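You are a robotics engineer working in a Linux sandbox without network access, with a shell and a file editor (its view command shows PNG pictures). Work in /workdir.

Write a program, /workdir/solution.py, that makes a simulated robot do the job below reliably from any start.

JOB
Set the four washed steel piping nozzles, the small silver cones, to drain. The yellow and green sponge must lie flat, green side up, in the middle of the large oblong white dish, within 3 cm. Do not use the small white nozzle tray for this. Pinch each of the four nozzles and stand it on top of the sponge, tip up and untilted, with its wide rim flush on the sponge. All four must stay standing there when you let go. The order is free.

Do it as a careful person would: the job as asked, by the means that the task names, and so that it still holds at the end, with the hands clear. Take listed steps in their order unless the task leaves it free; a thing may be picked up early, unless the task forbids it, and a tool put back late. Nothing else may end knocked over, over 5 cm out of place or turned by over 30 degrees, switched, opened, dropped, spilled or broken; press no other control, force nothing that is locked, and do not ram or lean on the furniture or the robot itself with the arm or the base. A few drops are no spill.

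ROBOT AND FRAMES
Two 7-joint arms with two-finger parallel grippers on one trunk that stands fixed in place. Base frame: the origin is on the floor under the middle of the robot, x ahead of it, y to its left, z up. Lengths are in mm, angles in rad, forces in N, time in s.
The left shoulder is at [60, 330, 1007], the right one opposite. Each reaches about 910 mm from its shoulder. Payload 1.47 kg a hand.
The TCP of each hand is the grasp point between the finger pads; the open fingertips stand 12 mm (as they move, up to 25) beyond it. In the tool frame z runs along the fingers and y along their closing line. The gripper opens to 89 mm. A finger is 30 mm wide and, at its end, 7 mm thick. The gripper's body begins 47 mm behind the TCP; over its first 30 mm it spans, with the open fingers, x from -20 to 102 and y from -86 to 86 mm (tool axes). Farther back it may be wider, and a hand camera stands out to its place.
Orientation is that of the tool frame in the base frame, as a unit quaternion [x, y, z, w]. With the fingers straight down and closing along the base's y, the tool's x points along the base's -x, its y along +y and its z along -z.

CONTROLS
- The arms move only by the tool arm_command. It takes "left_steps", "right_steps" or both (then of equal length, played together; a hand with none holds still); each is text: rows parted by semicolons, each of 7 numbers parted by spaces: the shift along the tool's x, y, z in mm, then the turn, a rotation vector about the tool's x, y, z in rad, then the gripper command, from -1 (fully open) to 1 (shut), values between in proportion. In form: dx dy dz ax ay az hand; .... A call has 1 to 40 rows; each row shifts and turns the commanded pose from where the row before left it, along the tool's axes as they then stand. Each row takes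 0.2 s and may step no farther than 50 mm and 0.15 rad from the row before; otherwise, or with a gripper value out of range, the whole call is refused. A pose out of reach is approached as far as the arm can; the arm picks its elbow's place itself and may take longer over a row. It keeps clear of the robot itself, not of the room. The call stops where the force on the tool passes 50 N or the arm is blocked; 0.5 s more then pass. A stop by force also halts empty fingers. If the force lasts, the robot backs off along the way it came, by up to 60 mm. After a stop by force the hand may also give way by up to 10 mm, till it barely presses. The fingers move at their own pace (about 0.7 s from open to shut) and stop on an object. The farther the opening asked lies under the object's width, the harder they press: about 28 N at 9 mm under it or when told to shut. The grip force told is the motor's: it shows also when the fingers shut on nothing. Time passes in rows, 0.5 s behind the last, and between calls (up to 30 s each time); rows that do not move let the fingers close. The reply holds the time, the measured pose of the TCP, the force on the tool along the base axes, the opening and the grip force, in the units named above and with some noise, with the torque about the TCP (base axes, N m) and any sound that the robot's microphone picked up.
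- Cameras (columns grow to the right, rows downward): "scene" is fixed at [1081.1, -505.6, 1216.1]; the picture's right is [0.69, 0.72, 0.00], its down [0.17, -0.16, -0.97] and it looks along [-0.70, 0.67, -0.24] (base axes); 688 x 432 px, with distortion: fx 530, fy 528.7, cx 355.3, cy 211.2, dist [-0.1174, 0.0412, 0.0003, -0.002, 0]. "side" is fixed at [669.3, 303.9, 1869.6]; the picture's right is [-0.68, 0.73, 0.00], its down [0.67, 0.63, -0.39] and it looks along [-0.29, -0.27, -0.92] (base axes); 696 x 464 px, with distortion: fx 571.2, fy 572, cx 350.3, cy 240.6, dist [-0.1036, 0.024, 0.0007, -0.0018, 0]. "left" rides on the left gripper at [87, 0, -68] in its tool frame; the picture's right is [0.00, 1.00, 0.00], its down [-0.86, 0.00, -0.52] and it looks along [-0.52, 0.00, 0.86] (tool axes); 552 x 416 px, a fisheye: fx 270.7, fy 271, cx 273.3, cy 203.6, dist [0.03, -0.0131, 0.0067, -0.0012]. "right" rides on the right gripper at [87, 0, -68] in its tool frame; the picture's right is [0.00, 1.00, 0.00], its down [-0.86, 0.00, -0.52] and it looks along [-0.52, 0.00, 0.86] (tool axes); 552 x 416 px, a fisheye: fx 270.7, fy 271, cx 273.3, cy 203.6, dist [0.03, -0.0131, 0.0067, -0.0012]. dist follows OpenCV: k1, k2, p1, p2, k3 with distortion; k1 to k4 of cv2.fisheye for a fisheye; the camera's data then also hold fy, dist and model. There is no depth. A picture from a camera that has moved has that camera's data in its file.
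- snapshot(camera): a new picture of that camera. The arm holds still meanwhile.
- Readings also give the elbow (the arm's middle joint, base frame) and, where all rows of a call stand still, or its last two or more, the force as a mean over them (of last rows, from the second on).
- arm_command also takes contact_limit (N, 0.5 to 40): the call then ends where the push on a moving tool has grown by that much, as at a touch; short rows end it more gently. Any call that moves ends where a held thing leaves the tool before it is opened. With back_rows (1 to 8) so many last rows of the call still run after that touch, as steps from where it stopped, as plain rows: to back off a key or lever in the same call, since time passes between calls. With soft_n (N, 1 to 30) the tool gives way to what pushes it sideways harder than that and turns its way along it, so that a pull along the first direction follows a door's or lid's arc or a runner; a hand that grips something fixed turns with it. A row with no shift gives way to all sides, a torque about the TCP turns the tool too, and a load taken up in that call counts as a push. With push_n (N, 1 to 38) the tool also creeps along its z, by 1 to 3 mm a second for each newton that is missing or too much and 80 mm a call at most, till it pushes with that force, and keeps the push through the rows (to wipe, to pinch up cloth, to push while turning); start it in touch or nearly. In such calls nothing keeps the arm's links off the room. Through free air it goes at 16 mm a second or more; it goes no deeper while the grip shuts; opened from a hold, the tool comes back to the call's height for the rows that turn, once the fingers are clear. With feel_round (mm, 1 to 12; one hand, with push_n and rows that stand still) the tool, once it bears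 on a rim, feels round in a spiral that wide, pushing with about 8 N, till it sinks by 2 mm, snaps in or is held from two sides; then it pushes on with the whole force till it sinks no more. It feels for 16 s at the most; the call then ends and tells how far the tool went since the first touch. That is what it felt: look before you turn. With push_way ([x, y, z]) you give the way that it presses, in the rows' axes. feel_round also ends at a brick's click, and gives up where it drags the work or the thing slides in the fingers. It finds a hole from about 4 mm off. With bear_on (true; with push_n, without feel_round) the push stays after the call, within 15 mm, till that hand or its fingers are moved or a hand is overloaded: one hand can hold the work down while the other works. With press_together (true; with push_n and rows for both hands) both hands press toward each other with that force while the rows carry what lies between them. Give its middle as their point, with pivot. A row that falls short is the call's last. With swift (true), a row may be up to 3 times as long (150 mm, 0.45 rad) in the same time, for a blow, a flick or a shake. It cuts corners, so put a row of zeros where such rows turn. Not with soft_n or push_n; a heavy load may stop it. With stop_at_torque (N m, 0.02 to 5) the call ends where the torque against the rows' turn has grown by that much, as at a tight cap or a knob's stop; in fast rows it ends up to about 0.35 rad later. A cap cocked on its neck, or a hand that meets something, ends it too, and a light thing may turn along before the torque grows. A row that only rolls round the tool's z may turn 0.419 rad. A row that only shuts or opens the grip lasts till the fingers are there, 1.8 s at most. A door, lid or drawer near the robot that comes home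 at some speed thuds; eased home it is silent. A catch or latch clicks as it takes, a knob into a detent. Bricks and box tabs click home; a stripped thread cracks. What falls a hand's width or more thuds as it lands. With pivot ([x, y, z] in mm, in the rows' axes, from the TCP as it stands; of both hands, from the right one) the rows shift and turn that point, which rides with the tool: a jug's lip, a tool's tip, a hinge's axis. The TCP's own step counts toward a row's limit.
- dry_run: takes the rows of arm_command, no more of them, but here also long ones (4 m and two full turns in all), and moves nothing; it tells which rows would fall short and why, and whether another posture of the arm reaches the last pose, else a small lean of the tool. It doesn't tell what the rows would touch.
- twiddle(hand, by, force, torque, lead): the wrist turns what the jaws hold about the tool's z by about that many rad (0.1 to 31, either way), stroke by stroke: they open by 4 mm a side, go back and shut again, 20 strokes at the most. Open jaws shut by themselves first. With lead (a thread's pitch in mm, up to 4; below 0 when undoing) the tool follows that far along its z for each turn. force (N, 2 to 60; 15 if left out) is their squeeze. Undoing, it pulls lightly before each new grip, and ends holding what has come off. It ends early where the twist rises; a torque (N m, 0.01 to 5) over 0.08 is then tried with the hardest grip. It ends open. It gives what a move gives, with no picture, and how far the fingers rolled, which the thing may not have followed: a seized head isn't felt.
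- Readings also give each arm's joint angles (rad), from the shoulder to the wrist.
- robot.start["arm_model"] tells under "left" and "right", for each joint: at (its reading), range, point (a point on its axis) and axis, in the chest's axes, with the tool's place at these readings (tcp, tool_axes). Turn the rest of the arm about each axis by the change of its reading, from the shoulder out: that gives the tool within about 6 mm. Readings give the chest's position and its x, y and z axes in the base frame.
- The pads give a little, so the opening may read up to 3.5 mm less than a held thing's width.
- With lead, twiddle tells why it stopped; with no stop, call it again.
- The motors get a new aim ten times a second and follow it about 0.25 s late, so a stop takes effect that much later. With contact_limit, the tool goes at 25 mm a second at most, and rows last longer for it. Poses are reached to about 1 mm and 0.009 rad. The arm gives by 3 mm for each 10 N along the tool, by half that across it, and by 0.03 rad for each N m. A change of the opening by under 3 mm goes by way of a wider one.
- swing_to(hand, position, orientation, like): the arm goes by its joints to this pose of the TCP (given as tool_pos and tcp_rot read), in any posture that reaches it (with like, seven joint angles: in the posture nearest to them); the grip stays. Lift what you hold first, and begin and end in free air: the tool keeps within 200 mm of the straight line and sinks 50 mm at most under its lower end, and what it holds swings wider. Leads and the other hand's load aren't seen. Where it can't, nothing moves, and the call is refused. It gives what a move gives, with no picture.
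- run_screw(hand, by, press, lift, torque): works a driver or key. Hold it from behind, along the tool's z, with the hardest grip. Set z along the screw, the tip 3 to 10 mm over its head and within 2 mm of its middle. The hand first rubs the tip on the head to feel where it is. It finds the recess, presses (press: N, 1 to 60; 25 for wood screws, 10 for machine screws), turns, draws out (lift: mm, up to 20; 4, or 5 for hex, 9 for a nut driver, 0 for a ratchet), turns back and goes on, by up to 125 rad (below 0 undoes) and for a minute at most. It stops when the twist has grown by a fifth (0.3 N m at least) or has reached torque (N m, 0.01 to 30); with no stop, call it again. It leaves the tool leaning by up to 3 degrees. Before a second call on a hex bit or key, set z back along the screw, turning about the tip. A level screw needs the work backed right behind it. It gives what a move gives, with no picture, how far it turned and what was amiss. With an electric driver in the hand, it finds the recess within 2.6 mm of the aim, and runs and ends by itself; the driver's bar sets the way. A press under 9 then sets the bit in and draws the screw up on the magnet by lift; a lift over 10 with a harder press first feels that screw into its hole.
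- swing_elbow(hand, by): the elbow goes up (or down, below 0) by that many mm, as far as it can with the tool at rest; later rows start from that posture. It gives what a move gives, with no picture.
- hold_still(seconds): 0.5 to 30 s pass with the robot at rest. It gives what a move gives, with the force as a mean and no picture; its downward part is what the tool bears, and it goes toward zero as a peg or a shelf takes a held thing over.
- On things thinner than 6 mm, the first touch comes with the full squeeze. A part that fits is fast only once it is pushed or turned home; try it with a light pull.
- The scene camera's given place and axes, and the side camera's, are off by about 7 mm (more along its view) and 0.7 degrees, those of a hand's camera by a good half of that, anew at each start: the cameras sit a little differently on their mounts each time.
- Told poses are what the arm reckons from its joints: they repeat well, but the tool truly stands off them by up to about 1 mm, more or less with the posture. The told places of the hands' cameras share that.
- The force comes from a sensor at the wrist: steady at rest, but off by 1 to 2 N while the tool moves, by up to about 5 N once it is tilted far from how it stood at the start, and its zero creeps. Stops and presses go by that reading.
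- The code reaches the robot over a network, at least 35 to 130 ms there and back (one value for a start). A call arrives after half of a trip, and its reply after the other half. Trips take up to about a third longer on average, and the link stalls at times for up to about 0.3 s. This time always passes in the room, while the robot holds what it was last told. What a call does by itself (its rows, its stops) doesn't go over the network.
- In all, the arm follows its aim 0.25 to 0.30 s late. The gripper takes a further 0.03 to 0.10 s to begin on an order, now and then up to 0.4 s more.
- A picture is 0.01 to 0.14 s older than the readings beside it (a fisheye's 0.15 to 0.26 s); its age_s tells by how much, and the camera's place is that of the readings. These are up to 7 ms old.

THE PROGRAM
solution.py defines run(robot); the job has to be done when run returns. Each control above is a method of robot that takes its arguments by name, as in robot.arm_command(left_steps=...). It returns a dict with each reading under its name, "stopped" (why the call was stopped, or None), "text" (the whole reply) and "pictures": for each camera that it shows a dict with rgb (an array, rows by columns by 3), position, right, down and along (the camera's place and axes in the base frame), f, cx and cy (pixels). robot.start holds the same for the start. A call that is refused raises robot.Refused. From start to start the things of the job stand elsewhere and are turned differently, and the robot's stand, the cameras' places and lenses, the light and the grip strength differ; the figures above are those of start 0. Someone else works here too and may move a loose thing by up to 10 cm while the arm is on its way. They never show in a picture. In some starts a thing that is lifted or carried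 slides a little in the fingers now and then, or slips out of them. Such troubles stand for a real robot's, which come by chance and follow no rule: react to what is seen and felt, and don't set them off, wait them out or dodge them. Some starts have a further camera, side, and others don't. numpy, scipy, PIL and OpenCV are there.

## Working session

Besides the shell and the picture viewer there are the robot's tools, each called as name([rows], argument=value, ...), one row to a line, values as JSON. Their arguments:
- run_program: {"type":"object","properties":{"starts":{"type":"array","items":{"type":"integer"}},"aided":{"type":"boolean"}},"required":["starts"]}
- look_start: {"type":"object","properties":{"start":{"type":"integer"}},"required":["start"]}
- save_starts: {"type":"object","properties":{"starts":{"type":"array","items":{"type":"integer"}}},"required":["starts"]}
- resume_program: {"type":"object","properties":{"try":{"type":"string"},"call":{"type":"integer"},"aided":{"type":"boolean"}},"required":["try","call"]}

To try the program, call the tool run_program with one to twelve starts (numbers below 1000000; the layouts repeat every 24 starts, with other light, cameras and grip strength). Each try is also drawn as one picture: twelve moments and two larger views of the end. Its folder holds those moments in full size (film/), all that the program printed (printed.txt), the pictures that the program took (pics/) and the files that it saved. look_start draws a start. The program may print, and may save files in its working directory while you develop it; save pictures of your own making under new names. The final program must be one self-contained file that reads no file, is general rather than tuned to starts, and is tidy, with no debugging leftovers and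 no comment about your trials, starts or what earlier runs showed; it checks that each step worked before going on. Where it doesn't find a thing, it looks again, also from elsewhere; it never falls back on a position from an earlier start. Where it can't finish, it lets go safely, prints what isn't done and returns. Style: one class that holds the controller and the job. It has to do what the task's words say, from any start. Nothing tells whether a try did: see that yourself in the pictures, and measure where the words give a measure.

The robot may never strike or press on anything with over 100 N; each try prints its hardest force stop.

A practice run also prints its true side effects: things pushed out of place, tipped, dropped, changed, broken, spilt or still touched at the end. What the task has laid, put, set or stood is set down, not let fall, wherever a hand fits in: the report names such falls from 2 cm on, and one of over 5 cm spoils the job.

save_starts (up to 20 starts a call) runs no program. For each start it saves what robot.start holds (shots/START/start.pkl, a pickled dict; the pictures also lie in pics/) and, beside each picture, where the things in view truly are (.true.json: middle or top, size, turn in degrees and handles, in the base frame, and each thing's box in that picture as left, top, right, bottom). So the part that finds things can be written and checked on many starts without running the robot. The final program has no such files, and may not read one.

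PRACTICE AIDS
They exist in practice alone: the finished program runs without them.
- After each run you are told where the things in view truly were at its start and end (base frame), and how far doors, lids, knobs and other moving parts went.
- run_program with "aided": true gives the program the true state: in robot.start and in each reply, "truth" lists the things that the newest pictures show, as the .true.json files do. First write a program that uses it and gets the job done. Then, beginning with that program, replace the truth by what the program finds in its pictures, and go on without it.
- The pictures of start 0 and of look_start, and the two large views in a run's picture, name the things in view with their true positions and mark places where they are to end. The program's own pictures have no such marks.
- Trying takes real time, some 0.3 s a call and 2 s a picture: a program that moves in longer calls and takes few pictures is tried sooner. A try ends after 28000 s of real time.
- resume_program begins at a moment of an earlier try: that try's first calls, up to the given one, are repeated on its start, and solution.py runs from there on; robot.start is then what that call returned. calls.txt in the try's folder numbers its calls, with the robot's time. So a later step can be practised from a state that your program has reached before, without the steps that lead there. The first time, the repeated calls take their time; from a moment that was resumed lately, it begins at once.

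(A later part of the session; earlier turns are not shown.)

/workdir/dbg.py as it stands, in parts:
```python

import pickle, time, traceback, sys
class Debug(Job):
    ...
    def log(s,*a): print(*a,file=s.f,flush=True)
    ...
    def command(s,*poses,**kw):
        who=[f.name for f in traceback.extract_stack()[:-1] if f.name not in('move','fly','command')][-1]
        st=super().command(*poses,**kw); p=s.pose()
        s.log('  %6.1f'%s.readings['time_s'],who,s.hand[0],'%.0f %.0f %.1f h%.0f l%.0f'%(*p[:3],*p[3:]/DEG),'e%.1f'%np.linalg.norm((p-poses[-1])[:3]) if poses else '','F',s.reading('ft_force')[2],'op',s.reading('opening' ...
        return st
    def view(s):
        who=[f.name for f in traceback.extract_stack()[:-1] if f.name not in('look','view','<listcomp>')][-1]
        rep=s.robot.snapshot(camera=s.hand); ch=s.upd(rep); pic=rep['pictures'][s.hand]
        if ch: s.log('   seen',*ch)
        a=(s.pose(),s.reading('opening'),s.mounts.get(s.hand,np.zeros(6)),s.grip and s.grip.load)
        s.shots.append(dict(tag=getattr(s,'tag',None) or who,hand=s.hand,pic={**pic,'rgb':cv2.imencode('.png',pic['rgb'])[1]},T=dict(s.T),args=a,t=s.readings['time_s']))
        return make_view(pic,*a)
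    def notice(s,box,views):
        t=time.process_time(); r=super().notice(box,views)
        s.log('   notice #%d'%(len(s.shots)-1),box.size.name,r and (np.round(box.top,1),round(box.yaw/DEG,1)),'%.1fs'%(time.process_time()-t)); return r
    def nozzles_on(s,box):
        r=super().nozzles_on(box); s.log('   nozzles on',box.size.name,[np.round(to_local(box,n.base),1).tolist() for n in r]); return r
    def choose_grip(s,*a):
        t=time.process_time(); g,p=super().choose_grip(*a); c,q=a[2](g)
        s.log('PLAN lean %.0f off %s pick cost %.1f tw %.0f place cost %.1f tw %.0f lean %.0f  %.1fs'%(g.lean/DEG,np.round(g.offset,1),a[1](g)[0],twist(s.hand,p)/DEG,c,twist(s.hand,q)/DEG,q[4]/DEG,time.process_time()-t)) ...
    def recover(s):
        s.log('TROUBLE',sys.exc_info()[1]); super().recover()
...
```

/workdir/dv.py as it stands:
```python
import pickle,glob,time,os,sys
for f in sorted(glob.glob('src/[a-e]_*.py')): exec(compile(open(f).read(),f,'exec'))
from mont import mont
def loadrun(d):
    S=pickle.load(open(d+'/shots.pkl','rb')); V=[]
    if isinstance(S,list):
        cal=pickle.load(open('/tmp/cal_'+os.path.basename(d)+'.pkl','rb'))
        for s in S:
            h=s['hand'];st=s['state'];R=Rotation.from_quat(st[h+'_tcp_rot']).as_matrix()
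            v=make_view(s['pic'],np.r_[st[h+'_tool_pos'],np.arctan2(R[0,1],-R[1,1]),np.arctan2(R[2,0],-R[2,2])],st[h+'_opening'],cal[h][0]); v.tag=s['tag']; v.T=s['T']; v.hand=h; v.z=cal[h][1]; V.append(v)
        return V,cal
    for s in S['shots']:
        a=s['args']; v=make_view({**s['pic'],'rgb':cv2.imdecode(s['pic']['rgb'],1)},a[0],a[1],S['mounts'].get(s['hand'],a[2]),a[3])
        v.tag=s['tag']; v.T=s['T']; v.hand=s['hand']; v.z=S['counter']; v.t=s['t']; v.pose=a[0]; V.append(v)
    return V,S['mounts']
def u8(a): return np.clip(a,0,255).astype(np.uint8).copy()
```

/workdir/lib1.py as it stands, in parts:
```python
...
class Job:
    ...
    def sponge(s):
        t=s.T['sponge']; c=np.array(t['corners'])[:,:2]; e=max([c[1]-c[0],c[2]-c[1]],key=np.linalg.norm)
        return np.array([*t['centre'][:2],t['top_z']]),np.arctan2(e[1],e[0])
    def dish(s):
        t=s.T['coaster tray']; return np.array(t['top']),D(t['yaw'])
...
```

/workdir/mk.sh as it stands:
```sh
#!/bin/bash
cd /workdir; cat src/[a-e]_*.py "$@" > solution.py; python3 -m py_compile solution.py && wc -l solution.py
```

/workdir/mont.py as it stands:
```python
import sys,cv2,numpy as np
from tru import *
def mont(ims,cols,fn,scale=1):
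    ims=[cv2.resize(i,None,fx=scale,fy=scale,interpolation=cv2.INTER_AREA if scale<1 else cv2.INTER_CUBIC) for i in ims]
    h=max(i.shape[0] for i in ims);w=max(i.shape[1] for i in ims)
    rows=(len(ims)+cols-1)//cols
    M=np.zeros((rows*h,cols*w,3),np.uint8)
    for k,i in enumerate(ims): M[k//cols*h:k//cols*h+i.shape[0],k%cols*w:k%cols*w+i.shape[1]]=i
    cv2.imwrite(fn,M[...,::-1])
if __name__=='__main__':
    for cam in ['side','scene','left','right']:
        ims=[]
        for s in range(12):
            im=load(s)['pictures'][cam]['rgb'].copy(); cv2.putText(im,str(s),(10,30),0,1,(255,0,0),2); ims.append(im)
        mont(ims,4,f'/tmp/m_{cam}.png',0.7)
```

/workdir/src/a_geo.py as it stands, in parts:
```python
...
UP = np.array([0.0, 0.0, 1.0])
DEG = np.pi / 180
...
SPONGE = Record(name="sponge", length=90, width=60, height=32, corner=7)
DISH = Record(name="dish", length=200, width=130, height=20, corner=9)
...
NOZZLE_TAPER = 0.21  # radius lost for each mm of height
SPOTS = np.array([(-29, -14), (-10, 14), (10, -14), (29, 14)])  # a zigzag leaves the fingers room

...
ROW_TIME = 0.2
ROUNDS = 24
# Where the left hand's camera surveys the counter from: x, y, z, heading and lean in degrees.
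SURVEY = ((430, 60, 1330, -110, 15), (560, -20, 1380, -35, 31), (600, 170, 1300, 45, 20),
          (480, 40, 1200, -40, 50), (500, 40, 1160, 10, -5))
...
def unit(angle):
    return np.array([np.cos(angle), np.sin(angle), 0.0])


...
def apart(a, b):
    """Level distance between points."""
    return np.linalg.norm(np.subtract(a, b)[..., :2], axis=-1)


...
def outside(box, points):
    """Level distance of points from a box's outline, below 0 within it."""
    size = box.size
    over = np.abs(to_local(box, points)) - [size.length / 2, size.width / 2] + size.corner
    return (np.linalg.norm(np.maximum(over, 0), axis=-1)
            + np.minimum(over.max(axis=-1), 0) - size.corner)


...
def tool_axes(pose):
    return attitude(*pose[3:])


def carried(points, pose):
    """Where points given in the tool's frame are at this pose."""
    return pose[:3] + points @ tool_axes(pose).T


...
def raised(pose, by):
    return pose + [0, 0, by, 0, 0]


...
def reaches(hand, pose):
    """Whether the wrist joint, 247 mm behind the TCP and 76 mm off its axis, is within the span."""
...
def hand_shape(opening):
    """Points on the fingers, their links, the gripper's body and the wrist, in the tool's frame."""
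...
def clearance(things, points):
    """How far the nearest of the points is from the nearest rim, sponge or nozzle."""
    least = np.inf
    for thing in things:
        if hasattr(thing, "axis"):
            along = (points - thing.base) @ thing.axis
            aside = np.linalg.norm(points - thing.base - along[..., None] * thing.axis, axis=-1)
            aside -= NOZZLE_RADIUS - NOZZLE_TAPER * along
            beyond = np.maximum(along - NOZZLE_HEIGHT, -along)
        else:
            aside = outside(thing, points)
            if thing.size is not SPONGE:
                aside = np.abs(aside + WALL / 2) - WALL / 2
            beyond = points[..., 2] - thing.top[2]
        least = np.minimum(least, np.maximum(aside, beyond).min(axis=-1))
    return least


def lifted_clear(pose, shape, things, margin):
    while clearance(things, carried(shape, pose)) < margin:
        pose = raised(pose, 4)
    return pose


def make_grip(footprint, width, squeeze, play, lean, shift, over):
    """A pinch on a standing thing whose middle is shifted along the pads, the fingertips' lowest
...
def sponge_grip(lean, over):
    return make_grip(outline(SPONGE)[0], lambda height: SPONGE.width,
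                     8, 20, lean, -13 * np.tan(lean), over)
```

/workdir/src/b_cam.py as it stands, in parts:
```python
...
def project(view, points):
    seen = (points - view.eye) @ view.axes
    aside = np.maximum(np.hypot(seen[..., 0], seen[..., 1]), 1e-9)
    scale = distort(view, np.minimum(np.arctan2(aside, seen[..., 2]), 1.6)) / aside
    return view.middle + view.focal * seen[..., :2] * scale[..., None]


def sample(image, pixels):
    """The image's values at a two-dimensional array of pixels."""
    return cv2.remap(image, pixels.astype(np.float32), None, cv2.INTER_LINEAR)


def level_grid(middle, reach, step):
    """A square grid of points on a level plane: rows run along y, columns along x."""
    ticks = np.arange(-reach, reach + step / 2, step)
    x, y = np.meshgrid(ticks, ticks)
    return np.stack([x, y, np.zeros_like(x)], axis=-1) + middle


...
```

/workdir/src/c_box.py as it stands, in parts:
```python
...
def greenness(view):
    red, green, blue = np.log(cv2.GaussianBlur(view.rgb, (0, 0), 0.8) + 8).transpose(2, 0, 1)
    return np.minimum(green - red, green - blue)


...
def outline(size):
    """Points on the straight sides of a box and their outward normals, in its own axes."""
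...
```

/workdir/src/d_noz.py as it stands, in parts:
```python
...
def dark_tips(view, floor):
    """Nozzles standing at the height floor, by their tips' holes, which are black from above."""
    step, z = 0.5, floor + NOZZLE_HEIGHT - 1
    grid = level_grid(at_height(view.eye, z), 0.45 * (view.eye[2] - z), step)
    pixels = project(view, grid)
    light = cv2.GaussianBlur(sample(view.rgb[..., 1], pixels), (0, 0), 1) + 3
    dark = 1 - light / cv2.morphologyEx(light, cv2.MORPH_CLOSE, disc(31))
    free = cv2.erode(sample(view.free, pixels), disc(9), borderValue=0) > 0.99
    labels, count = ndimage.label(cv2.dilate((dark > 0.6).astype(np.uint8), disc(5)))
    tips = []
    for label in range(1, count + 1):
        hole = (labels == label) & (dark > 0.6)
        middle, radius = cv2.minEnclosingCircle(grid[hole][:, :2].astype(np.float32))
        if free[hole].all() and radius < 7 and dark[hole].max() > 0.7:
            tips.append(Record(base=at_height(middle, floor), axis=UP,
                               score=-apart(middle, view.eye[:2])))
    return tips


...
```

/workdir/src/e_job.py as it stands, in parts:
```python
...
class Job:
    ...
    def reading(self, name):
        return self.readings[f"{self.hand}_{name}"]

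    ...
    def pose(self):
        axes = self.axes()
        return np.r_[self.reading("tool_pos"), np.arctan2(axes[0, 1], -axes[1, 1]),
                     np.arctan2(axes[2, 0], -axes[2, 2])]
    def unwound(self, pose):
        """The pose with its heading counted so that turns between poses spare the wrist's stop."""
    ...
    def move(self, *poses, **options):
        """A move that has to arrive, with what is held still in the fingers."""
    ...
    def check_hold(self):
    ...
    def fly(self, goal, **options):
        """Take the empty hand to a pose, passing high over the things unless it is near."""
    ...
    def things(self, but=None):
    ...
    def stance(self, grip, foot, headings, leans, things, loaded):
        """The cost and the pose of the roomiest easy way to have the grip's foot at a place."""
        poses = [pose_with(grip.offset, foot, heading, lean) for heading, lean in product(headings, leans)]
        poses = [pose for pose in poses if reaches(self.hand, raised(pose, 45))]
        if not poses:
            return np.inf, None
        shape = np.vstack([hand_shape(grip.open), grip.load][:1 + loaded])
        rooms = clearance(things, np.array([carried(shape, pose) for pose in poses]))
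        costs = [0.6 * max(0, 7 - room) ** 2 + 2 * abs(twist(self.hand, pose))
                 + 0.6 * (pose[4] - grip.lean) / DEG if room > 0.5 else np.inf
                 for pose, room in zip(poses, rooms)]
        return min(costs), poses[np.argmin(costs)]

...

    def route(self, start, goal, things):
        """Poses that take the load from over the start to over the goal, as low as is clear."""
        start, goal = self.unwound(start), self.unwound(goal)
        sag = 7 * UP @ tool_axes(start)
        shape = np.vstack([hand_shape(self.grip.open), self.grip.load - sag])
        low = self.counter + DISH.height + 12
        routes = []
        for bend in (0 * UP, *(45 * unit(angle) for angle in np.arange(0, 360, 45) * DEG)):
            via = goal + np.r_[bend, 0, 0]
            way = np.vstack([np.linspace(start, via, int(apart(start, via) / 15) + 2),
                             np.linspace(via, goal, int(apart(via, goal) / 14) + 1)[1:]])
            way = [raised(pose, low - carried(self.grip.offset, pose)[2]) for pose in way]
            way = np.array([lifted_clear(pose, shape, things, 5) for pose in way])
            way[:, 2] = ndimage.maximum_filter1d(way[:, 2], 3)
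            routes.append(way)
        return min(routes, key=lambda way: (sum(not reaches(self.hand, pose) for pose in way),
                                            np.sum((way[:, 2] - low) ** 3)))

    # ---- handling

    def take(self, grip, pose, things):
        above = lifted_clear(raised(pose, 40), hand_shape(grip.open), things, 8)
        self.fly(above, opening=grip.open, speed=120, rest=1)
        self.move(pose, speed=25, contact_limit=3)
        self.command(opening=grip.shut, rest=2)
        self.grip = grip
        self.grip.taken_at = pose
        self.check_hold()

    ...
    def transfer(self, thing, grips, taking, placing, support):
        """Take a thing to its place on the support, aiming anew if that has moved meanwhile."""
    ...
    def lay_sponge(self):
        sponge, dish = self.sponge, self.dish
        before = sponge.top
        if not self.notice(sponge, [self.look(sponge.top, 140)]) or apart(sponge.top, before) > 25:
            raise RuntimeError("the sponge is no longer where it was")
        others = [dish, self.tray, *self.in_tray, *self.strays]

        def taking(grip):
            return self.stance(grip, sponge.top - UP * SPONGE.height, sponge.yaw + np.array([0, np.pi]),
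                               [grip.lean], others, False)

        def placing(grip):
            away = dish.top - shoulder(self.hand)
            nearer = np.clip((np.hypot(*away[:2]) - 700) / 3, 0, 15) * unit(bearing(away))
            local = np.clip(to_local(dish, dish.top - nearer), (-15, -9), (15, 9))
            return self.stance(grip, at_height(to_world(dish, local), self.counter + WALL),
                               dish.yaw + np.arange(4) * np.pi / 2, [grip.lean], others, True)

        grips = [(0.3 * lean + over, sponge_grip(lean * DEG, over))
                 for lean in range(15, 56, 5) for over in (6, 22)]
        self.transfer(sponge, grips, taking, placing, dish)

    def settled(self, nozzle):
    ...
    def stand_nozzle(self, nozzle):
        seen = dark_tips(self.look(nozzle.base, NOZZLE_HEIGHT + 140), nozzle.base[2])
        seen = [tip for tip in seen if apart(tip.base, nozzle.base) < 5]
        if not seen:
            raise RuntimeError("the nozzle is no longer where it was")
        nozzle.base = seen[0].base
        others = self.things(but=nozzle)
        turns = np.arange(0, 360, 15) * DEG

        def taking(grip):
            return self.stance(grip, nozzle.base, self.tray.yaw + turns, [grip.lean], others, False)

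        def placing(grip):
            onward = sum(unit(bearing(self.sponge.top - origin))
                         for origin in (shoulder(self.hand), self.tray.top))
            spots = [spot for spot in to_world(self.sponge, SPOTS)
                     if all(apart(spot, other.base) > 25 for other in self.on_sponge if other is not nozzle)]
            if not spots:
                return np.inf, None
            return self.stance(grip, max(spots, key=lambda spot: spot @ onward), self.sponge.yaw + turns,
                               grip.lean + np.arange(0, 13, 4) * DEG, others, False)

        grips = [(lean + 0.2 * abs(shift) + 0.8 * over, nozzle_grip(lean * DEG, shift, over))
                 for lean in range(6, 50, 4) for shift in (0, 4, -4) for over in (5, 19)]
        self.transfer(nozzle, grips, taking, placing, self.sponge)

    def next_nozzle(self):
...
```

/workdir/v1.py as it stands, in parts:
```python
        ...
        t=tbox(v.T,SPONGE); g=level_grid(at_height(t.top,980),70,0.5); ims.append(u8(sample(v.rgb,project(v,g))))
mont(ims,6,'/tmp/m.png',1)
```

run_program(starts=[12,20], aided=true)

```text
start 12: the program ran to its end; ended at 786 s after 444 calls; force stops 0; side effects: none; picture: runs/011_start12/film.png
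truly, at the start (base frame, mm): sponge middle [371.0, 179.0, 926.0]; coaster tray top [557.0, 247.0, 914.0], turned 145.0 degrees; star nozzle middle [556.0, -115.0, 931.0], turned 135.0 degrees; round nozzle middle [535.0, -94.0, 931.0], turned 135.0 degrees; leaf nozzle middle [514.0, -73.0, 931.0], turned 135.0 degrees; fluted nozzle middle [493.0, -52.0, 931.0], turned 135.0 degrees; nozzle tray middle [525.0, -83.0, 920.0], turned 135.0 degrees; white dish middle [557.0, 247.0, 920.0], turned 145.0 degrees
truly, at the end (base frame, mm): sponge middle [558.0, 247.0, 930.0]; coaster tray top [557.0, 247.0, 914.0], turned 145.0 degrees; star nozzle middle [558.0, -117.0, 931.0], turned 135.0 degrees; round nozzle middle [538.0, -97.0, 931.0], turned 135.0 degrees; leaf nozzle middle [524.0, -81.0, 931.0], turned 135.0 degrees; fluted nozzle middle [511.0, -64.0, 931.0], turned 135.0 degrees
truly, parts that move: top kitchen unit drawer slides from 0 (shut) to 475 (open) mm: 0 at the start, 0 to 0 on the way, 0 at the end; second kitchen unit drawer slides from 0 (shut) to 475 (open) mm: 0 at the start, 0 to 0 on the way, 0 at the end
Looking again, as the sponge is no longer where it was.
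Looking again, as the sponge is no longer where it was.
Looking again, as the sponge is no longer where it was.
Looking again, as the sponge is no longer where it was.
Looking again, as the nozzle is no longer where it was.
Looking again, as the nozzle is no longer where it was.
Looking again, as the sponge is no longer where it was.
Looking again, as the sponge is no longer where it was.
Looking again, as the sponge is no longer where it was.
Looking again, as the sponge is no longer where it was.
Looking again, as the sponge is no longer where it was.
Looking again, as the nozzle is no longer where it was.
Looking again, as the sponge is no longer where it was.
Looking again, as the sponge is no longer where it was.
Looking again, as the sponge is no longer where it was.
Looking again, as the nozzle is no longer where it was.
Looking again, as the nozzle is no longer where it was.
Looking again, as the nozzle is no longer where it was.
Looking again, as the nozzle is no longer where it was.
Looking again, as the nozzle is no longer where it was.
Looking again, as the sponge is no longer where it was.
Looking again, as the nozzle is no longer where it was.
Not done: 4 of the nozzles do not stand on the sponge.

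start 20: the program ran to its end; ended at 447 s after 358 calls; force stops 0; side effects: nozzle leaf tipped; nozzle fluted tipped; picture: runs/011_start20/film.png
truly, at the start (base frame, mm): sponge middle [458.0, 28.0, 926.0]; coaster tray top [808.0, 6.0, 916.0], turned -59.0 degrees; star nozzle middle [663.0, -79.0, 931.0], turned 135.0 degrees; round nozzle middle [642.0, -58.0, 931.0], turned 135.0 degrees; leaf nozzle middle [621.0, -37.0, 931.0], turned 135.0 degrees; fluted nozzle middle [600.0, -16.0, 931.0], turned 135.0 degrees; nozzle tray middle [631.0, -47.0, 920.0], turned 135.0 degrees
truly, at the end (base frame, mm): sponge middle [793.0, 6.0, 932.0]; coaster tray top [808.0, 6.0, 916.0], turned -59.0 degrees; star nozzle middle [814.0, -1.0, 965.0], turned -167.0 degrees; round nozzle middle [813.0, 34.0, 965.0], turned 140.0 degrees; leaf nozzle middle [657.0, -31.0, 921.0], turned 63.0 degrees; fluted nozzle middle [602.0, -45.0, 922.0], turned -154.0 degrees
truly, parts that move: top kitchen unit drawer slides from 0 (shut) to 475 (open) mm: 0 at the start, 0 to 0 on the way, 0 at the end; tap spout turns from 0 (shut) to 60 (open) degrees: 0 at the start, 0 to 0 on the way, 0 at the end; second kitchen unit drawer slides from 0 (shut) to 475 (open) mm: 0 at the start, 0 to 0 on the way, 0 at the end
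Looking again, as the nozzle is no longer where it was.
Looking again, as the nozzle is no longer where it was.
Looking again, as no further nozzle is to be seen.
Looking again, as the nozzle is no longer where it was.
Looking again, as no further nozzle is to be seen.
Looking again, as the nozzle is no longer where it was.
Looking again, as no further nozzle is to be seen.
Looking again, as the nozzle is no longer where it was.
Looking again, as no further nozzle is to be seen.
Looking again, as the nozzle is no longer where it was.
Looking again, as the nozzle is no longer where it was.
Looking again, as no further nozzle is to be seen.
Looking again, as the nozzle is no longer where it was.
Looking again, as the nozzle is no longer where it was.
Looking again, as the nozzle is no longer where it was.
Looking again, as the nozzle is no longer where it was.
Looking again, as the nozzle is no longer where it was.
Looking again, as the nozzle is no longer where it was.
Looking again, as the nozzle is no longer where it was.
Not done: 2 of the nozzles do not stand on the sponge.
```

```bash
cd /workdir && grep -v "look \|notice\|survey" runs/011_start20/log.txt | sed -n 12,40p | cut -c1-200; grep -n "notice.*False" runs/011_start12/log.txt | head -4; cat > show.py <<'EOF'
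from dv import *
ims=[]
for a in sys.argv[1:]:
    d,idx=a.split(':'); V,_=loadrun(glob.glob('runs/'+d)[0])
    for i in idx.split(','):
        im=u8(V[int(i)].rgb); cv2.putText(im,f'{d} #{i} {V[int(i)].tag}',(10,25),0,0.6,(255,0,0),2); ims.append(im)
mont(ims,min(3,len(ims)),'/tmp/m.png',1)
EOF
```

```text
   nozzles on nozzle tray [[44.9, 0.4], [14.5, 0.1], [-9.4, 13.8], [52.8, -24.2]]
TROUBLE the nozzle is no longer where it was
   100.4 recover l 601 -10 985.4 h-32 l30  F -0.3 op 88.9 0.1 
   101.8 recover l 600 -10 1023.9 h-32 l30 e0.6 F 0.2 op 88.9 0.0 
   nozzles on sponge []
   nozzles on nozzle tray [[44.9, -0.1], [14.7, -0.1], [53.2, -24.3]]
PLAN lean 30 off [-6.2  0.  35.8] pick cost 0.3 tw 4 place cost 2.4 tw -8 lean 30  0.2s
   116.0 take l 632 -52 986.9 h-30 l30 e0.5 F -0.3 op 25.6 0.1 
   118.3 take l 632 -52 947.5 h-30 l30 e0.3 F 1.2 op 25.6 0.0  ('star noz', [664, -77, 931], 0) ('round no', [643, -56, 931], 0) ('leaf noz', [657, -32, 921], 101) ('fluted n', [601, -45, 922], 99) ('
   119.5 take l 631 -51 946.9 h-30 l30  F 0.0 op 15.5 15.0  ('round no', [642, -58, 931], 0)
   124.4 transfer l 801 45 992.0 h-28 l30 e0.8 F -0.1 op 15.5 14.6  ('round no', [812, 39, 976], 1)
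   127.2 set_down l 802 45 979.6 h-29 l30 e8.3 F 0.9 op 15.5 15.2 stopped in row 11 (left hand): the force ('sponge', [794, 9, 932], None) ('round no', [813, 39, 964], 1)
   128.4 release l 802 45 979.1 h-29 l30  F -0.2 op 25.6 0.1  ('sponge', [793, 7, 932], None) ('round no', [814, 41, 964], 2)
   129.9 release l 801 44 1023.7 h-29 l30 e0.8 F 0.1 op 25.6 0.0 
   nozzles on sponge [[36.0, 20.4]]
PLAN lean 30 off [-6.2  0.  35.8] pick cost 2.4 tw 6 place cost 2.4 tw 7 lean 30  0.1s
   138.8 take l 803 45 1019.5 h-15 l30 e0.8 F 0.0 op 25.6 0.0 
   141.2 take l 802 45 979.9 h-15 l30 e0.7 F 0.0 op 25.6 0.0 
   142.5 take l 802 45 979.4 h-15 l30  F 0.2 op 15.5 18.8 
   144.0 transfer l 799 36 995.4 h-15 l30 e0.6 F -0.3 op 15.5 19.2  ('round no', [811, 33, 980], 1)
   147.4 set_down l 800 37 979.2 h-15 l30 e7.9 F 0.8 op 15.5 18.4 stopped in row 14 (left hand): the force ('round no', [812, 34, 964], 0)
   148.6 release l 800 36 979.1 h-15 l30  F 0.4 op 25.6 0.1 
   150.0 release l 799 37 1023.7 h-15 l30 e0.6 F 0.4 op 25.6 0.1 
   nozzles on sponge [[30.6, 16.5]]
   nozzles on nozzle tray [[44.7, 0.1], [53.4, -24.7]]
PLAN lean 22 off [-5.8  0.  49.1] pick cost 2.0 tw -57 place cost 7.5 tw -7 lean 34  0.2s
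   164.8 take l 664 -64 1000.1 h-90 l22 e0.8 F -0.3 op 19.1 0.1 
   167.0 take l 665 -65 961.0 h-90 l22 e1.1 F -0.3 op 19.1 0.0 
   168.8 take l 665 -65 960.9 h-90 l22  F -0.2 op 11.2 21.8 
46:   notice #18 sponge False 0.0s
69:   notice #25 sponge False 0.0s
92:   notice #32 sponge False 0.0s
115:   notice #39 sponge False 0.0s
```

```bash
cd /workdir; ls show.py; grep -n "" runs/011_start20/log.txt | sed -n 17,56p | cut -c1-170; python3 show.py 011_start12:18,25 011_start20:20,21,22,23
```

```text
show.py
17:   notice #8 sponge (array([458.7,  28.5, 941.2]), np.float64(-5.9)) 0.0s
18:PLAN lean 55 off [-21.1   0.   22.6] pick cost 1.1 tw 32 place cost 1.9 tw 55 lean 55  0.0s
19:    39.4 take l 452 30 979.2 h-6 l55 e0.7 F 0.3 op 79.9 0.0 
20:    41.6 take l 452 29 939.0 h-6 l55 e0.6 F 0.5 op 79.9 0.0 
21:    43.6 take l 452 29 939.5 h-6 l55  F 2.6 op 53.6 5.3  ('sponge', [460, 28, 926], None)
22:    49.9 transfer l 790 8 970.6 h31 l55 e1.0 F -0.2 op 53.3 4.6  ('sponge', [796, 13, 956], None) ('leaf noz', [656, -34, 921], 101) ('fluted n', [600, -47, 922], 99)
23:   notice #9 dish (array([809.2,   5.9, 929.2]), np.float64(-58.2)) 0.0s
24:    54.0 set_down l 789 8 946.6 h31 l55 e11.2 F 0.7 op 53.3 4.6 stopped in row 17 (left hand): the force ('sponge', [796, 12, 932], None)
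25:    55.2 release l 789 8 946.6 h31 l55  F 0.7 op 80.3 0.1 
26:    56.7 release l 789 8 992.4 h31 l55 e0.9 F -0.1 op 80.3 0.1 
27:    60.1 look l 772 22 1037.0 h-23 l30 e0.5 F 0.0 op 88.9 0.1 
28:   notice #10 dish (array([808.9,   6.1, 929.2]), np.float64(-58.6)) 0.0s
29:    63.4 look l 446 50 1014.9 h-36 l30 e1.6 F 0.0 op 88.9 0.2 
30:    65.1 look l 408 55 1013.7 h-38 l30 e0.7 F 0.3 op 88.9 0.0 
31:   notice #12 sponge False 0.0s
32:    66.9 look l 426 53 1049.6 h-37 l30 e0.8 F 0.1 op 88.9 0.0 
33:   notice #13 sponge False 0.0s
34:    70.0 survey l 452 120 1242.0 h-110 l15 e0.7 F -0.1 op 88.9 0.1 
35:    73.3 survey l 529 3 1277.4 h-35 l31 e1.0 F -0.3 op 88.9 0.1 
36:    76.6 survey l 560 130 1207.3 h45 l20 e0.5 F 0.3 op 88.9 0.1 
37:    80.3 survey l 477 42 1091.1 h-40 l50 e1.0 F 0.1 op 88.9 0.1 
38:    83.4 survey l 411 24 1099.6 h10 l-5 e0.6 F 0.0 op 88.9 0.0 
39:   notice #18 dish (array([813.2,   3.4, 929.2]), np.float64(-58.1)) 2.5s
40:   notice #18 nozzle tray (array([632.8, -47.2, 929.2]), np.float64(-44.8)) 0.0s
41:   notice #18 sponge (array([800.4,  12. , 945.2]), np.float64(31.1)) 0.3s
42:    89.7 look l 764 28 1055.1 h-23 l30 e1.6 F 0.0 op 88.9 0.0 
43:   notice #19 sponge (array([795. ,  11.4, 945.2]), np.float64(31.3)) 0.0s
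44:    91.4 look l 775 36 1017.3 h-23 l30 e0.5 F 0.2 op 88.9 0.0 
45:    93.1 look l 742 18 1017.2 h-24 l30 e0.5 F -0.1 op 88.9 0.0 
46:   notice #21 sponge (array([795.3,  11.5, 945.2]), np.float64(31.4)) 0.0s
47:   nozzles on sponge []
48:    95.6 look l 619 -46 984.8 h-34 l30 e1.2 F 0.3 op 88.9 0.0 
49:    97.5 look l 579 -5 986.5 h-33 l30 e1.3 F 0.2 op 88.9 0.1 
50:   notice #23 nozzle tray (array([631.9, -47.4, 929.2]), np.float64(-44.9)) 0.0s
51:   nozzles on nozzle tray [[44.9, 0.4], [14.5, 0.1], [-9.4, 13.8], [52.8, -24.2]]
52:    99.3 look l 601 -10 985.3 h-32 l30 e0.4 F -0.3 op 88.9 0.0 
53:TROUBLE the nozzle is no longer where it was
54:   100.4 recover l 601 -10 985.4 h-32 l30  F -0.3 op 88.9 0.1 
55:   101.8 recover l 600 -10 1023.9 h-32 l30 e0.6 F 0.2 op 88.9 0.0 
56:   104.3 look l 777 19 1037.5 h-24 l30 e0.7 F 0.0 op 88.9 0.1 
```

View /tmp/m.png

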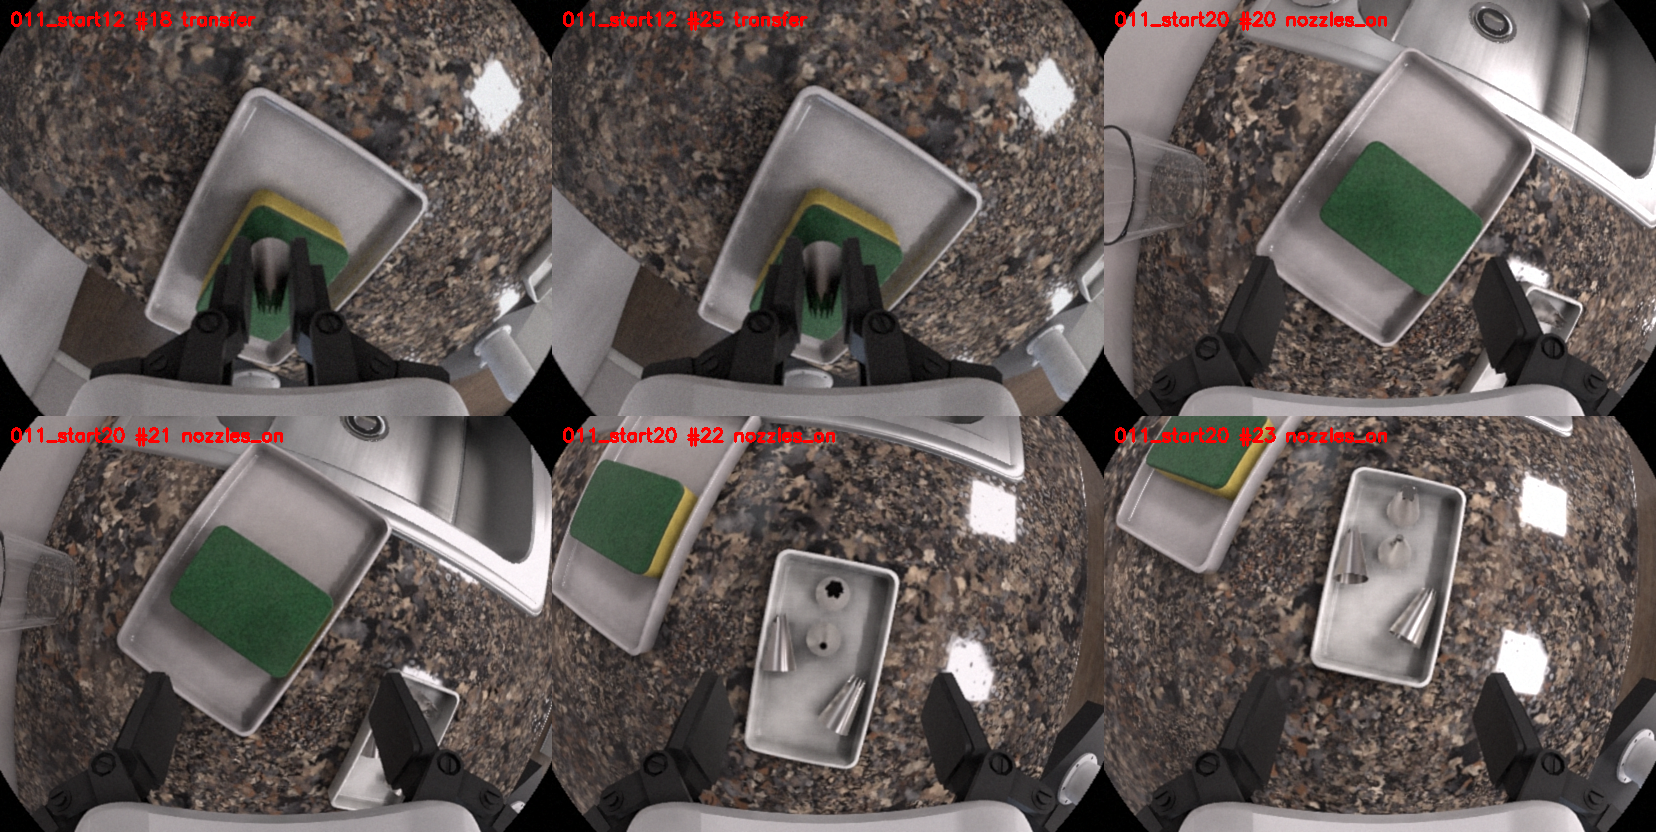

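```bash
cd /workdir && grep -n "12[0-9]\.[0-9]" runs/011_start20/calls.txt | cut -c1-120 | head; cat > x1.py <<'EOF'
def main(s):
    s.hand='left'; s.opening=10.3; s.counter=910
    def rep(): s.log('     ',s.reading('ft_force'),s.T['sponge'].get('corners'),s.T['sponge']['top_z'],s.T['round nozzle']['centre'],s.T['coaster tray'])
    s.view(); rep(); p=s.pose()
    for z in (984,982,981,980.3,979.6,979,978.3,977.5,977.5,980):
        s.command(np.r_[p[:2],z,p[3:]],speed=10,rest=3); rep()
Debug.main=main
EOF
./mk.sh dbg.py x1.py
```

```text
75:75 124.4 s arm_command
76:76 124.5 s snapshot
77:77 127.2 s arm_command
78:78 128.4 s arm_command
79:79 129.9 s arm_command
888 solution.py
```

resume_program(try="011_start20", call=75, aided=true)

```text
start 20: the program ran to its end; ended at 140 s after 11 calls; force stops 0; side effects: nozzle leaf tipped; nozzle fluted tipped; nozzle round is still touched; picture: runs/012_start20/film.png
truly, at the start (base frame, mm): sponge middle [458.0, 28.0, 926.0]; coaster tray top [808.0, 6.0, 916.0], turned -59.0 degrees; star nozzle middle [663.0, -79.0, 931.0], turned 135.0 degrees; round nozzle middle [642.0, -58.0, 931.0], turned 135.0 degrees; leaf nozzle middle [621.0, -37.0, 931.0], turned 135.0 degrees; fluted nozzle middle [600.0, -16.0, 931.0], turned 135.0 degrees; nozzle tray middle [631.0, -47.0, 920.0], turned 135.0 degrees
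truly, at the end (base frame, mm): sponge middle [792.0, 4.0, 932.0]; coaster tray top [808.0, 6.0, 916.0], turned -59.0 degrees; star nozzle middle [664.0, -77.0, 931.0], turned 135.0 degrees; round nozzle middle [813.0, 39.0, 964.0], turned 137.0 degrees; leaf nozzle middle [657.0, -31.0, 921.0], turned 63.0 degrees; fluted nozzle middle [601.0, -45.0, 922.0], turned -154.0 degrees; white dish middle [808.0, 6.0, 922.0], turned -59.0 degrees; tumbler middle [892.0, 185.0, 956.0], turned 135.0 degrees; nozzle tray middle [632.0, -45.0, 920.0], turned 135.0 degrees; plug middle [1027.0, -6.0, 926.0], turned -45.0 degrees; top kitchen unit drawer middle [577.0, 26.0, 788.0], slid to 0.0 (shut 0.0, open 475.0); second kitchen unit drawer middle [577.0, 26.0, 643.0], slid to 0.0 (shut 0.0, open 475.0); tap spout middle [1111.0, -191.0, 1182.0], turned to 0.0 degrees (shut 0.0, open 60.0)
truly, parts that move: top kitchen unit drawer slides from 0 (shut) to 475 (open) mm: 0 at the start, 0 to 0 on the way, 0 at the end; tap spout turns from 0 (shut) to 60 (open) degrees: 0 at the start, 0 to 0 on the way, 0 at the end; second kitchen unit drawer slides from 0 (shut) to 475 (open) mm: 0 at the start, 0 to 0 on the way, 0 at the end
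```

```bash
cd /workdir && cut -c1-200 $(ls -d runs/* | tail -1)/log.txt | sed 's/\.0\b//g'
```

```text
      [-0.7, -0.4, -0.1] [[772, -38, 919], [849, 9, 919], [817, 60, 944], [741, 14, 944]] 948 [812, 39, 976] {'name': 'coaster tray', 'top': [808, 6, 916], 'size'
   126.7 main l 801 45 984 h-28 l30 e0.1 F 0.2 op 15.5 13  ('round no', [812, 39, 968], 1)
      [-0.3, 0.1, 0.2] [[772, -38, 919], [849, 9, 919], [817, 60, 944], [741, 14, 944]] 948 [812, 39, 968] {'name': 'coaster tray', 'top': [808, 6, 916], 'size': 
   128.3 main l 801 45 982 h-28 l30 e0.4 F -0.2 op 15.5 12.7  ('round no', [812, 39, 966], 1)
      [-0.1, 0.4, -0.2] [[772, -38, 919], [849, 9, 919], [817, 60, 944], [741, 14, 944]] 948 [812, 39, 966] {'name': 'coaster tray', 'top': [808, 6, 916], 'size':
   129.8 main l 802 45 981 h-28 l30 e0.7 F 0.1 op 15.5 13.3 
      [-0.5, 0.4, 0.1] [[772, -38, 919], [849, 9, 919], [817, 60, 944], [741, 14, 944]] 948 [813, 39, 965] {'name': 'coaster tray', 'top': [808, 6, 916], 'size': 
   131.2 main l 801 45 980.9 h-28 l30 e0.7 F -0.2 op 15.5 13.3 
      [-0.3, 0.3, -0.2] [[772, -38, 919], [849, 9, 919], [818, 60, 944], [741, 14, 944]] 948 [812, 39, 965] {'name': 'coaster tray', 'top': [808, 6, 916], 'size':
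   132.6 main l 802 46 979.5 h-28 l30 e1.1 F 0.7 op 15.5 12.9  ('round no', [813, 40, 964], 1)
      [-0.3, 0.5, 0.7] [[772, -38, 919], [849, 9, 919], [818, 60, 944], [741, 14, 944]] 948 [813, 40, 964] {'name': 'coaster tray', 'top': [808, 6, 916], 'size': 
   134 main l 801 45 979 h-28 l30 e0.1 F 1.2 op 15.5 13.1  ('sponge', [792, 6, 932], None) ('round no', [812, 39, 963], 1)
      [0.1, 1, 1.2] [[768, -42, 945], [846, 2, 919], [816, 54, 919], [738, 10, 944]] 948 [812, 39, 963] {'name': 'coaster tray', 'top': [808, 6, 916], 'size': [
   135.4 main l 801 45 978.9 h-28 l30 e0.6 F 1.2 op 15.5 13.1 
      [0.4, 0.8, 1.2] [[768, -42, 945], [846, 2, 919], [816, 54, 919], [738, 10, 944]] 948 [812, 39, 963] {'name': 'coaster tray', 'top': [808, 6, 916], 'size': [
   136.8 main l 802 45 977.8 h-28 l30 e0.5 F 2.3 op 15.5 13.6  ('sponge', [792, 4, 932], None)
      [0.2, 1.4, 2.3] [[767, -43, 945], [846, -1, 919], [817, 51, 919], [739, 9, 944]] 948 [812, 39, 962] {'name': 'coaster tray', 'top': [808, 6, 916], 'size': [
   138.3 main l 801 44 977.3 h-29 l30 e0.7 F 1.8 op 15.5 13.2 
      [0, 1.8, 1.8] [[767, -43, 945], [846, -2, 919], [817, 51, 919], [739, 9, 944]] 948 [812, 39, 961] {'name': 'coaster tray', 'top': [808, 6, 916], 'size': [
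   139.9 main l 802 45 979.5 h-28 l31 e0.6 F 1.5 op 15.1 12.4  ('round no', [813, 39, 964], 1)
      [-0.4, 1, 1.5] [[767, -43, 945], [846, -2, 919], [817, 51, 918], [739, 9, 944]] 948 [813, 39, 964] {'name': 'coaster tray', 'top': [808, 6, 916], 'size': 
```

```bash
cd /workdir && cat > ed.py <<'EOF'
class F:
    def __init__(s,n):
        import glob; s.n=glob.glob(f'src/{n}_*.py')[0] if len(n)==1 else n; s.s=open(s.n).read()
    def r(s,a,b):
        assert s.s.count(a)==1,(s.s.count(a),a); s.s=s.s.replace(a,b); return s
    def cut(s,a,b,new):
        assert s.s.count(a)==1,(s.s.count(a),a); i=s.s.index(a); j=s.s.index(b,i) if b else len(s.s); s.s=s.s[:i]+new+s.s[j:]; return s
    def w(s): open(s.n,'w').write(s.s)
EOF
python3 - <<'EOF'
from ed import F
a=F('a')
a.r("[(-29, -14), (-10, 14), (10, -14), (29, 14)]","[(-27, -13.5), (-9, 13.5), (9, -13.5), (27, 13.5)]")
a.r("beyond = points[..., 2] - thing.top[2]","beyond = 1.5 * (points[..., 2] - thing.top[2])  # heights are known better than places")
a.r('''    return make_grip(outline(SPONGE)[0], lambda height: SPONGE.width,
                     8, 20, lean, -13 * np.tan(lean), over)''','''    sole = np.array(list(product(np.linspace(-0.5, 0.5, 9) * SPONGE.length,
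                                 np.linspace(-0.5, 0.5, 7) * SPONGE.width)))
    return make_grip(sole, lambda height: SPONGE.width, 8, 20, lean, -13 * np.tan(lean), over)''')
a.w()
c=F('c')
c.s+='''def sponge_stays(view, sponge):
    """Whether the view is green where the sponge should be, and only there, as far as it shows."""
    grid = level_grid(sponge.top, 75, 2)
    pixels = project(view, grid)
    green, gap = sample(greenness(view), pixels) > 0.15, outside(sponge, grid)
    wrong = np.where(green, gap > 10, gap < -4) & (sample(view.free, pixels) > 0.99)
    return wrong.sum() < 25


'''
c.w()
d=F('d')
d.r('''        if free[hole].all() and radius < 7 and dark[hole].max() > 0.7:
''','''        around = np.abs(apart(grid[..., :2], middle) - radius - 2) < 1
        if free[hole].all() and radius < 7 and light[hole].min() < 0.35 * np.percentile(light[around], 30):
''')
d.w()
e=F('e')
e.r("reaches(self.hand, raised(pose, 45))]","reaches(self.hand, raised(pose, max(15, self.counter + 85 - pose[2])))]")
e.cut("    def route(self","    # ---- handling",'''    def route(self, goal, things):
        """Poses that take the load to just over the goal, as low as is clear of the things."""
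        start, goal = self.unwound(self.pose()), self.unwound(goal)
        sag = 8 * UP @ tool_axes(start)
        shape = np.vstack([hand_shape(self.grip.open), self.grip.load - sag])
        low = self.counter + DISH.height + 12
        bends = [np.r_[unit(angle), 0, 0] for angle in np.arange(0, 360, 45) * DEG]
        routes = []
        for via in (goal, *(goal + 45 * bend for bend in bends),
                    *((start + goal) / 2 + 80 * bend for bend in bends)):
            way = np.vstack([np.linspace(start, via, int(apart(start, via) / 15) + 2),
                             np.linspace(via, goal, int(apart(via, goal) / 14) + 1)[1:]])
            way = [raised(pose, low - carried(self.grip.offset, pose)[2]) for pose in way]
            way = np.array([lifted_clear(pose, shape, things, 5) for pose in way])
            way[:, 2] = ndimage.maximum_filter1d(way[:, 2], 3)
            routes.append(way)

        def drawback(way):
            loads = np.array([carried(self.grip.load, pose) for pose in way])
            heights = loads[:, 0, 2] - self.counter
            grazing = np.clip(25 - clearance(self.nozzles(things), loads), 0, 25)
            return sum(not reaches(self.hand, pose) for pose in way), np.sum((heights + grazing) ** 3)
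        return min(routes, key=drawback)

''')
e.r("self.nozzles(things)",'[thing for thing in things if hasattr(thing, "axis")]')
e.cut("    def take(self","    def recover",'''    def take(self, grip, pose):
        above = lifted_clear(raised(pose, 40), hand_shape(grip.open), self.things(), 8)
        self.fly(above, opening=grip.open, speed=120, rest=1)
        self.move(pose, speed=25, contact_limit=3)
        self.command(opening=grip.shut, rest=2)
        self.grip, grip.taken_at = grip, pose
        self.check_hold()

    def carry(self, thing, goal):
        if goal is None:
            raise RuntimeError("the place to go is out of reach")
        self.move(*self.route(goal, self.things(but=thing)), speed=80, rest=2)

    def set_down(self, pose, touch):
        """Lower the load to the pose or until it touches, let go and draw the fingers off it."""
        self.command(pose, speed=7, contact_limit=touch)
        self.command(opening=self.grip.open, rest=2)
        self.grip = None
        self.move(raised(self.pose(), 20) - np.r_[25 * tool_axes(pose)[:, 2], 0, 0], speed=60)

''')
e.r('''                               dish.yaw + np.arange(4) * np.pi / 2, [grip.lean], others, True)''','''                               dish.yaw + TURNS, [grip.lean], others, True)''')
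e.r('''        self.transfer(sponge, grips, taking, placing, dish)
''','''        self.take(*self.choose_grip(grips, taking, placing))
        for _ in range(3):
            before, goal = dish.top, placing(self.grip)[1]
            self.carry(sponge, goal)
            if not self.notice(dish, [self.view()]) or apart(dish.top, before) < 6:
                break
        sponge.top, sponge.yaw = carried(self.grip.offset, goal) + UP * SPONGE.height, goal[3]
        self.set_down(raised(goal, -6), 1.5)
''')
e.r('''        self.transfer(nozzle, grips, taking, placing, self.sponge)
''','''        self.take(*self.choose_grip(grips, taking, placing))
        goal = placing(self.grip)[1]
        self.carry(nozzle, goal)
        if not sponge_stays(self.view(), self.sponge):
            raise RuntimeError("the sponge is no longer where it was")
        self.set_down(raised(goal, 1), 0.8)
''')
e.r("        turns = np.arange(0, 360, 15) * DEG\n","")
e.s=e.s.replace("yaw + turns","yaw + TURNS")
e.r("for over in (5, 19)]","for over in (5, 9, 19)]")
e.r('''        sponge, dish = self.sponge, self.dish
        before''','''        sponge, dish = self.sponge, self.dish
        self.in_tray = self.nozzles_on(self.tray)
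        before''')
e.w()
a=F('a'); a.r("ROUNDS = 24\n","ROUNDS = 24\nTURNS = np.arange(0, 360, 15) * DEG\n").w()
g=F('dbg.py'); g.r("import pickle, time","ROUNDS=9\nimport pickle, time").w()
EOF
./mk.sh dbg.py; cat > lg.sh <<'EOF'
#!/bin/bash
for d in runs/$1; do echo == $d; grep "PLAN\|TROUBLE\|nozzles on sponge\|Error\|stray" $d/log.txt | grep -v "sponge \[\]" | cut -c1-${2:-130}; done
EOF
chmod +x lg.sh
```

```text
892 solution.py
```

run_program(starts=[12,20], aided=true)

```text
start 12: the program ran to its end; ended at 366 s after 184 calls; force stops 0; side effects: none; picture: runs/013_start12/film.png
truly, at the start (base frame, mm): sponge middle [371.0, 179.0, 926.0]; coaster tray top [557.0, 247.0, 914.0], turned 145.0 degrees; star nozzle middle [556.0, -115.0, 931.0], turned 135.0 degrees; round nozzle middle [535.0, -94.0, 931.0], turned 135.0 degrees; leaf nozzle middle [514.0, -73.0, 931.0], turned 135.0 degrees; fluted nozzle middle [493.0, -52.0, 931.0], turned 135.0 degrees; nozzle tray middle [525.0, -83.0, 920.0], turned 135.0 degrees; white dish middle [557.0, 247.0, 920.0], turned 145.0 degrees
truly, at the end (base frame, mm): sponge middle [556.0, 248.0, 930.0]; coaster tray top [557.0, 247.0, 914.0], turned 145.0 degrees; star nozzle middle [558.0, -116.0, 931.0], turned 135.0 degrees; round nozzle middle [537.0, -95.0, 931.0], turned 135.0 degrees; leaf nozzle middle [526.0, -77.0, 931.0], turned 135.0 degrees; fluted nozzle middle [585.0, 259.0, 963.0], turned 176.0 degrees
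truly, parts that move: top kitchen unit drawer slides from 0 (shut) to 475 (open) mm: 0 at the start, 0 to 0 on the way, 0 at the end; second kitchen unit drawer slides from 0 (shut) to 475 (open) mm: 0 at the start, 0 to 0 on the way, 0 at the end
Looking again, as the sponge is no longer where it was.
Looking again, as the sponge is no longer where it was.
Looking again, as the sponge is no longer where it was.
Looking again, as the sponge is no longer where it was.
Looking again, as the sponge is no longer where it was.
Looking again, as the sponge is no longer where it was.
Not done: 3 of the nozzles do not stand on the sponge.

start 20: the program crashed; ended at 308 s after 182 calls; force stops 0; side effects: none; picture: runs/013_start20/film.png
truly, at the start (base frame, mm): sponge middle [458.0, 28.0, 926.0]; coaster tray top [808.0, 6.0, 916.0], turned -59.0 degrees; star nozzle middle [663.0, -79.0, 931.0], turned 135.0 degrees; round nozzle middle [642.0, -58.0, 931.0], turned 135.0 degrees; leaf nozzle middle [621.0, -37.0, 931.0], turned 135.0 degrees; fluted nozzle middle [600.0, -16.0, 931.0], turned 135.0 degrees; nozzle tray middle [631.0, -47.0, 920.0], turned 135.0 degrees
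truly, at the end (base frame, mm): sponge middle [795.0, 13.0, 932.0]; coaster tray top [808.0, 6.0, 916.0], turned -59.0 degrees; star nozzle middle [664.0, -79.0, 931.0], turned 135.0 degrees; round nozzle middle [642.0, -57.0, 931.0], turned 135.0 degrees; leaf nozzle middle [798.0, -3.0, 965.0], turned 152.0 degrees; fluted nozzle middle [823.0, 14.0, 965.0], turned 150.0 degrees; nozzle tray middle [633.0, -47.0, 920.0], turned 135.0 degrees; white dish middle [808.0, 6.0, 922.0], turned -59.0 degrees; top kitchen unit drawer middle [577.0, 26.0, 788.0], slid to 0.0 (shut 0.0, open 475.0); tumbler middle [892.0, 185.0, 956.0], turned 135.0 degrees; plug middle [1027.0, -6.0, 926.0], turned -45.0 degrees
truly, parts that move: top kitchen unit drawer slides from 0 (shut) to 475 (open) mm: 0 at the start, 0 to 0 on the way, 0 at the end; tap spout turns from 0 (shut) to 60 (open) degrees: 0 at the start, 0 to 0 on the way, 0 at the end; second kitchen unit drawer slides from 0 (shut) to 475 (open) mm: 0 at the start, 0 to 0 on the way, 0 at the end; tap lever turns from 0 (shut) to 40 (open) degrees: -0 at the start, -0 to -0 on the way, -0 at the end
Looking again, as the sponge is no longer where it was.
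Looking again, as the sponge is no longer where it was.
Looking again, as the sponge is no longer where it was.
Looking again, as the sponge is no longer where it was.
Looking again, as the sponge is no longer where it was.
Traceback (most recent call last):
  File "solution.py", line 888, in run
    try: j.main()
         ~~~~~~^^
  File "solution.py", line 885, in main
    def main(s): s.run()
                 ~~~~~^^
  File "solution.py", line 842, in run
    self.park()
    ~~~~~~~~~^^
  File "solution.py", line 549, in park
    self.move(raised(start, np.clip(1220 - start[2], 0, 100)),
    ~~~~~~~~~^^^^^^^^^^^^^^^^^^^^^^^^^^^^^^^^^^^^^^^^^^^^^^^^^
  File "solution.py", line 534, in move
    raise RuntimeError(f"the {self.hand} hand did not arrive: {stopped or 'out of reach'}")
RuntimeError: the left hand did not arrive: out of reach
```

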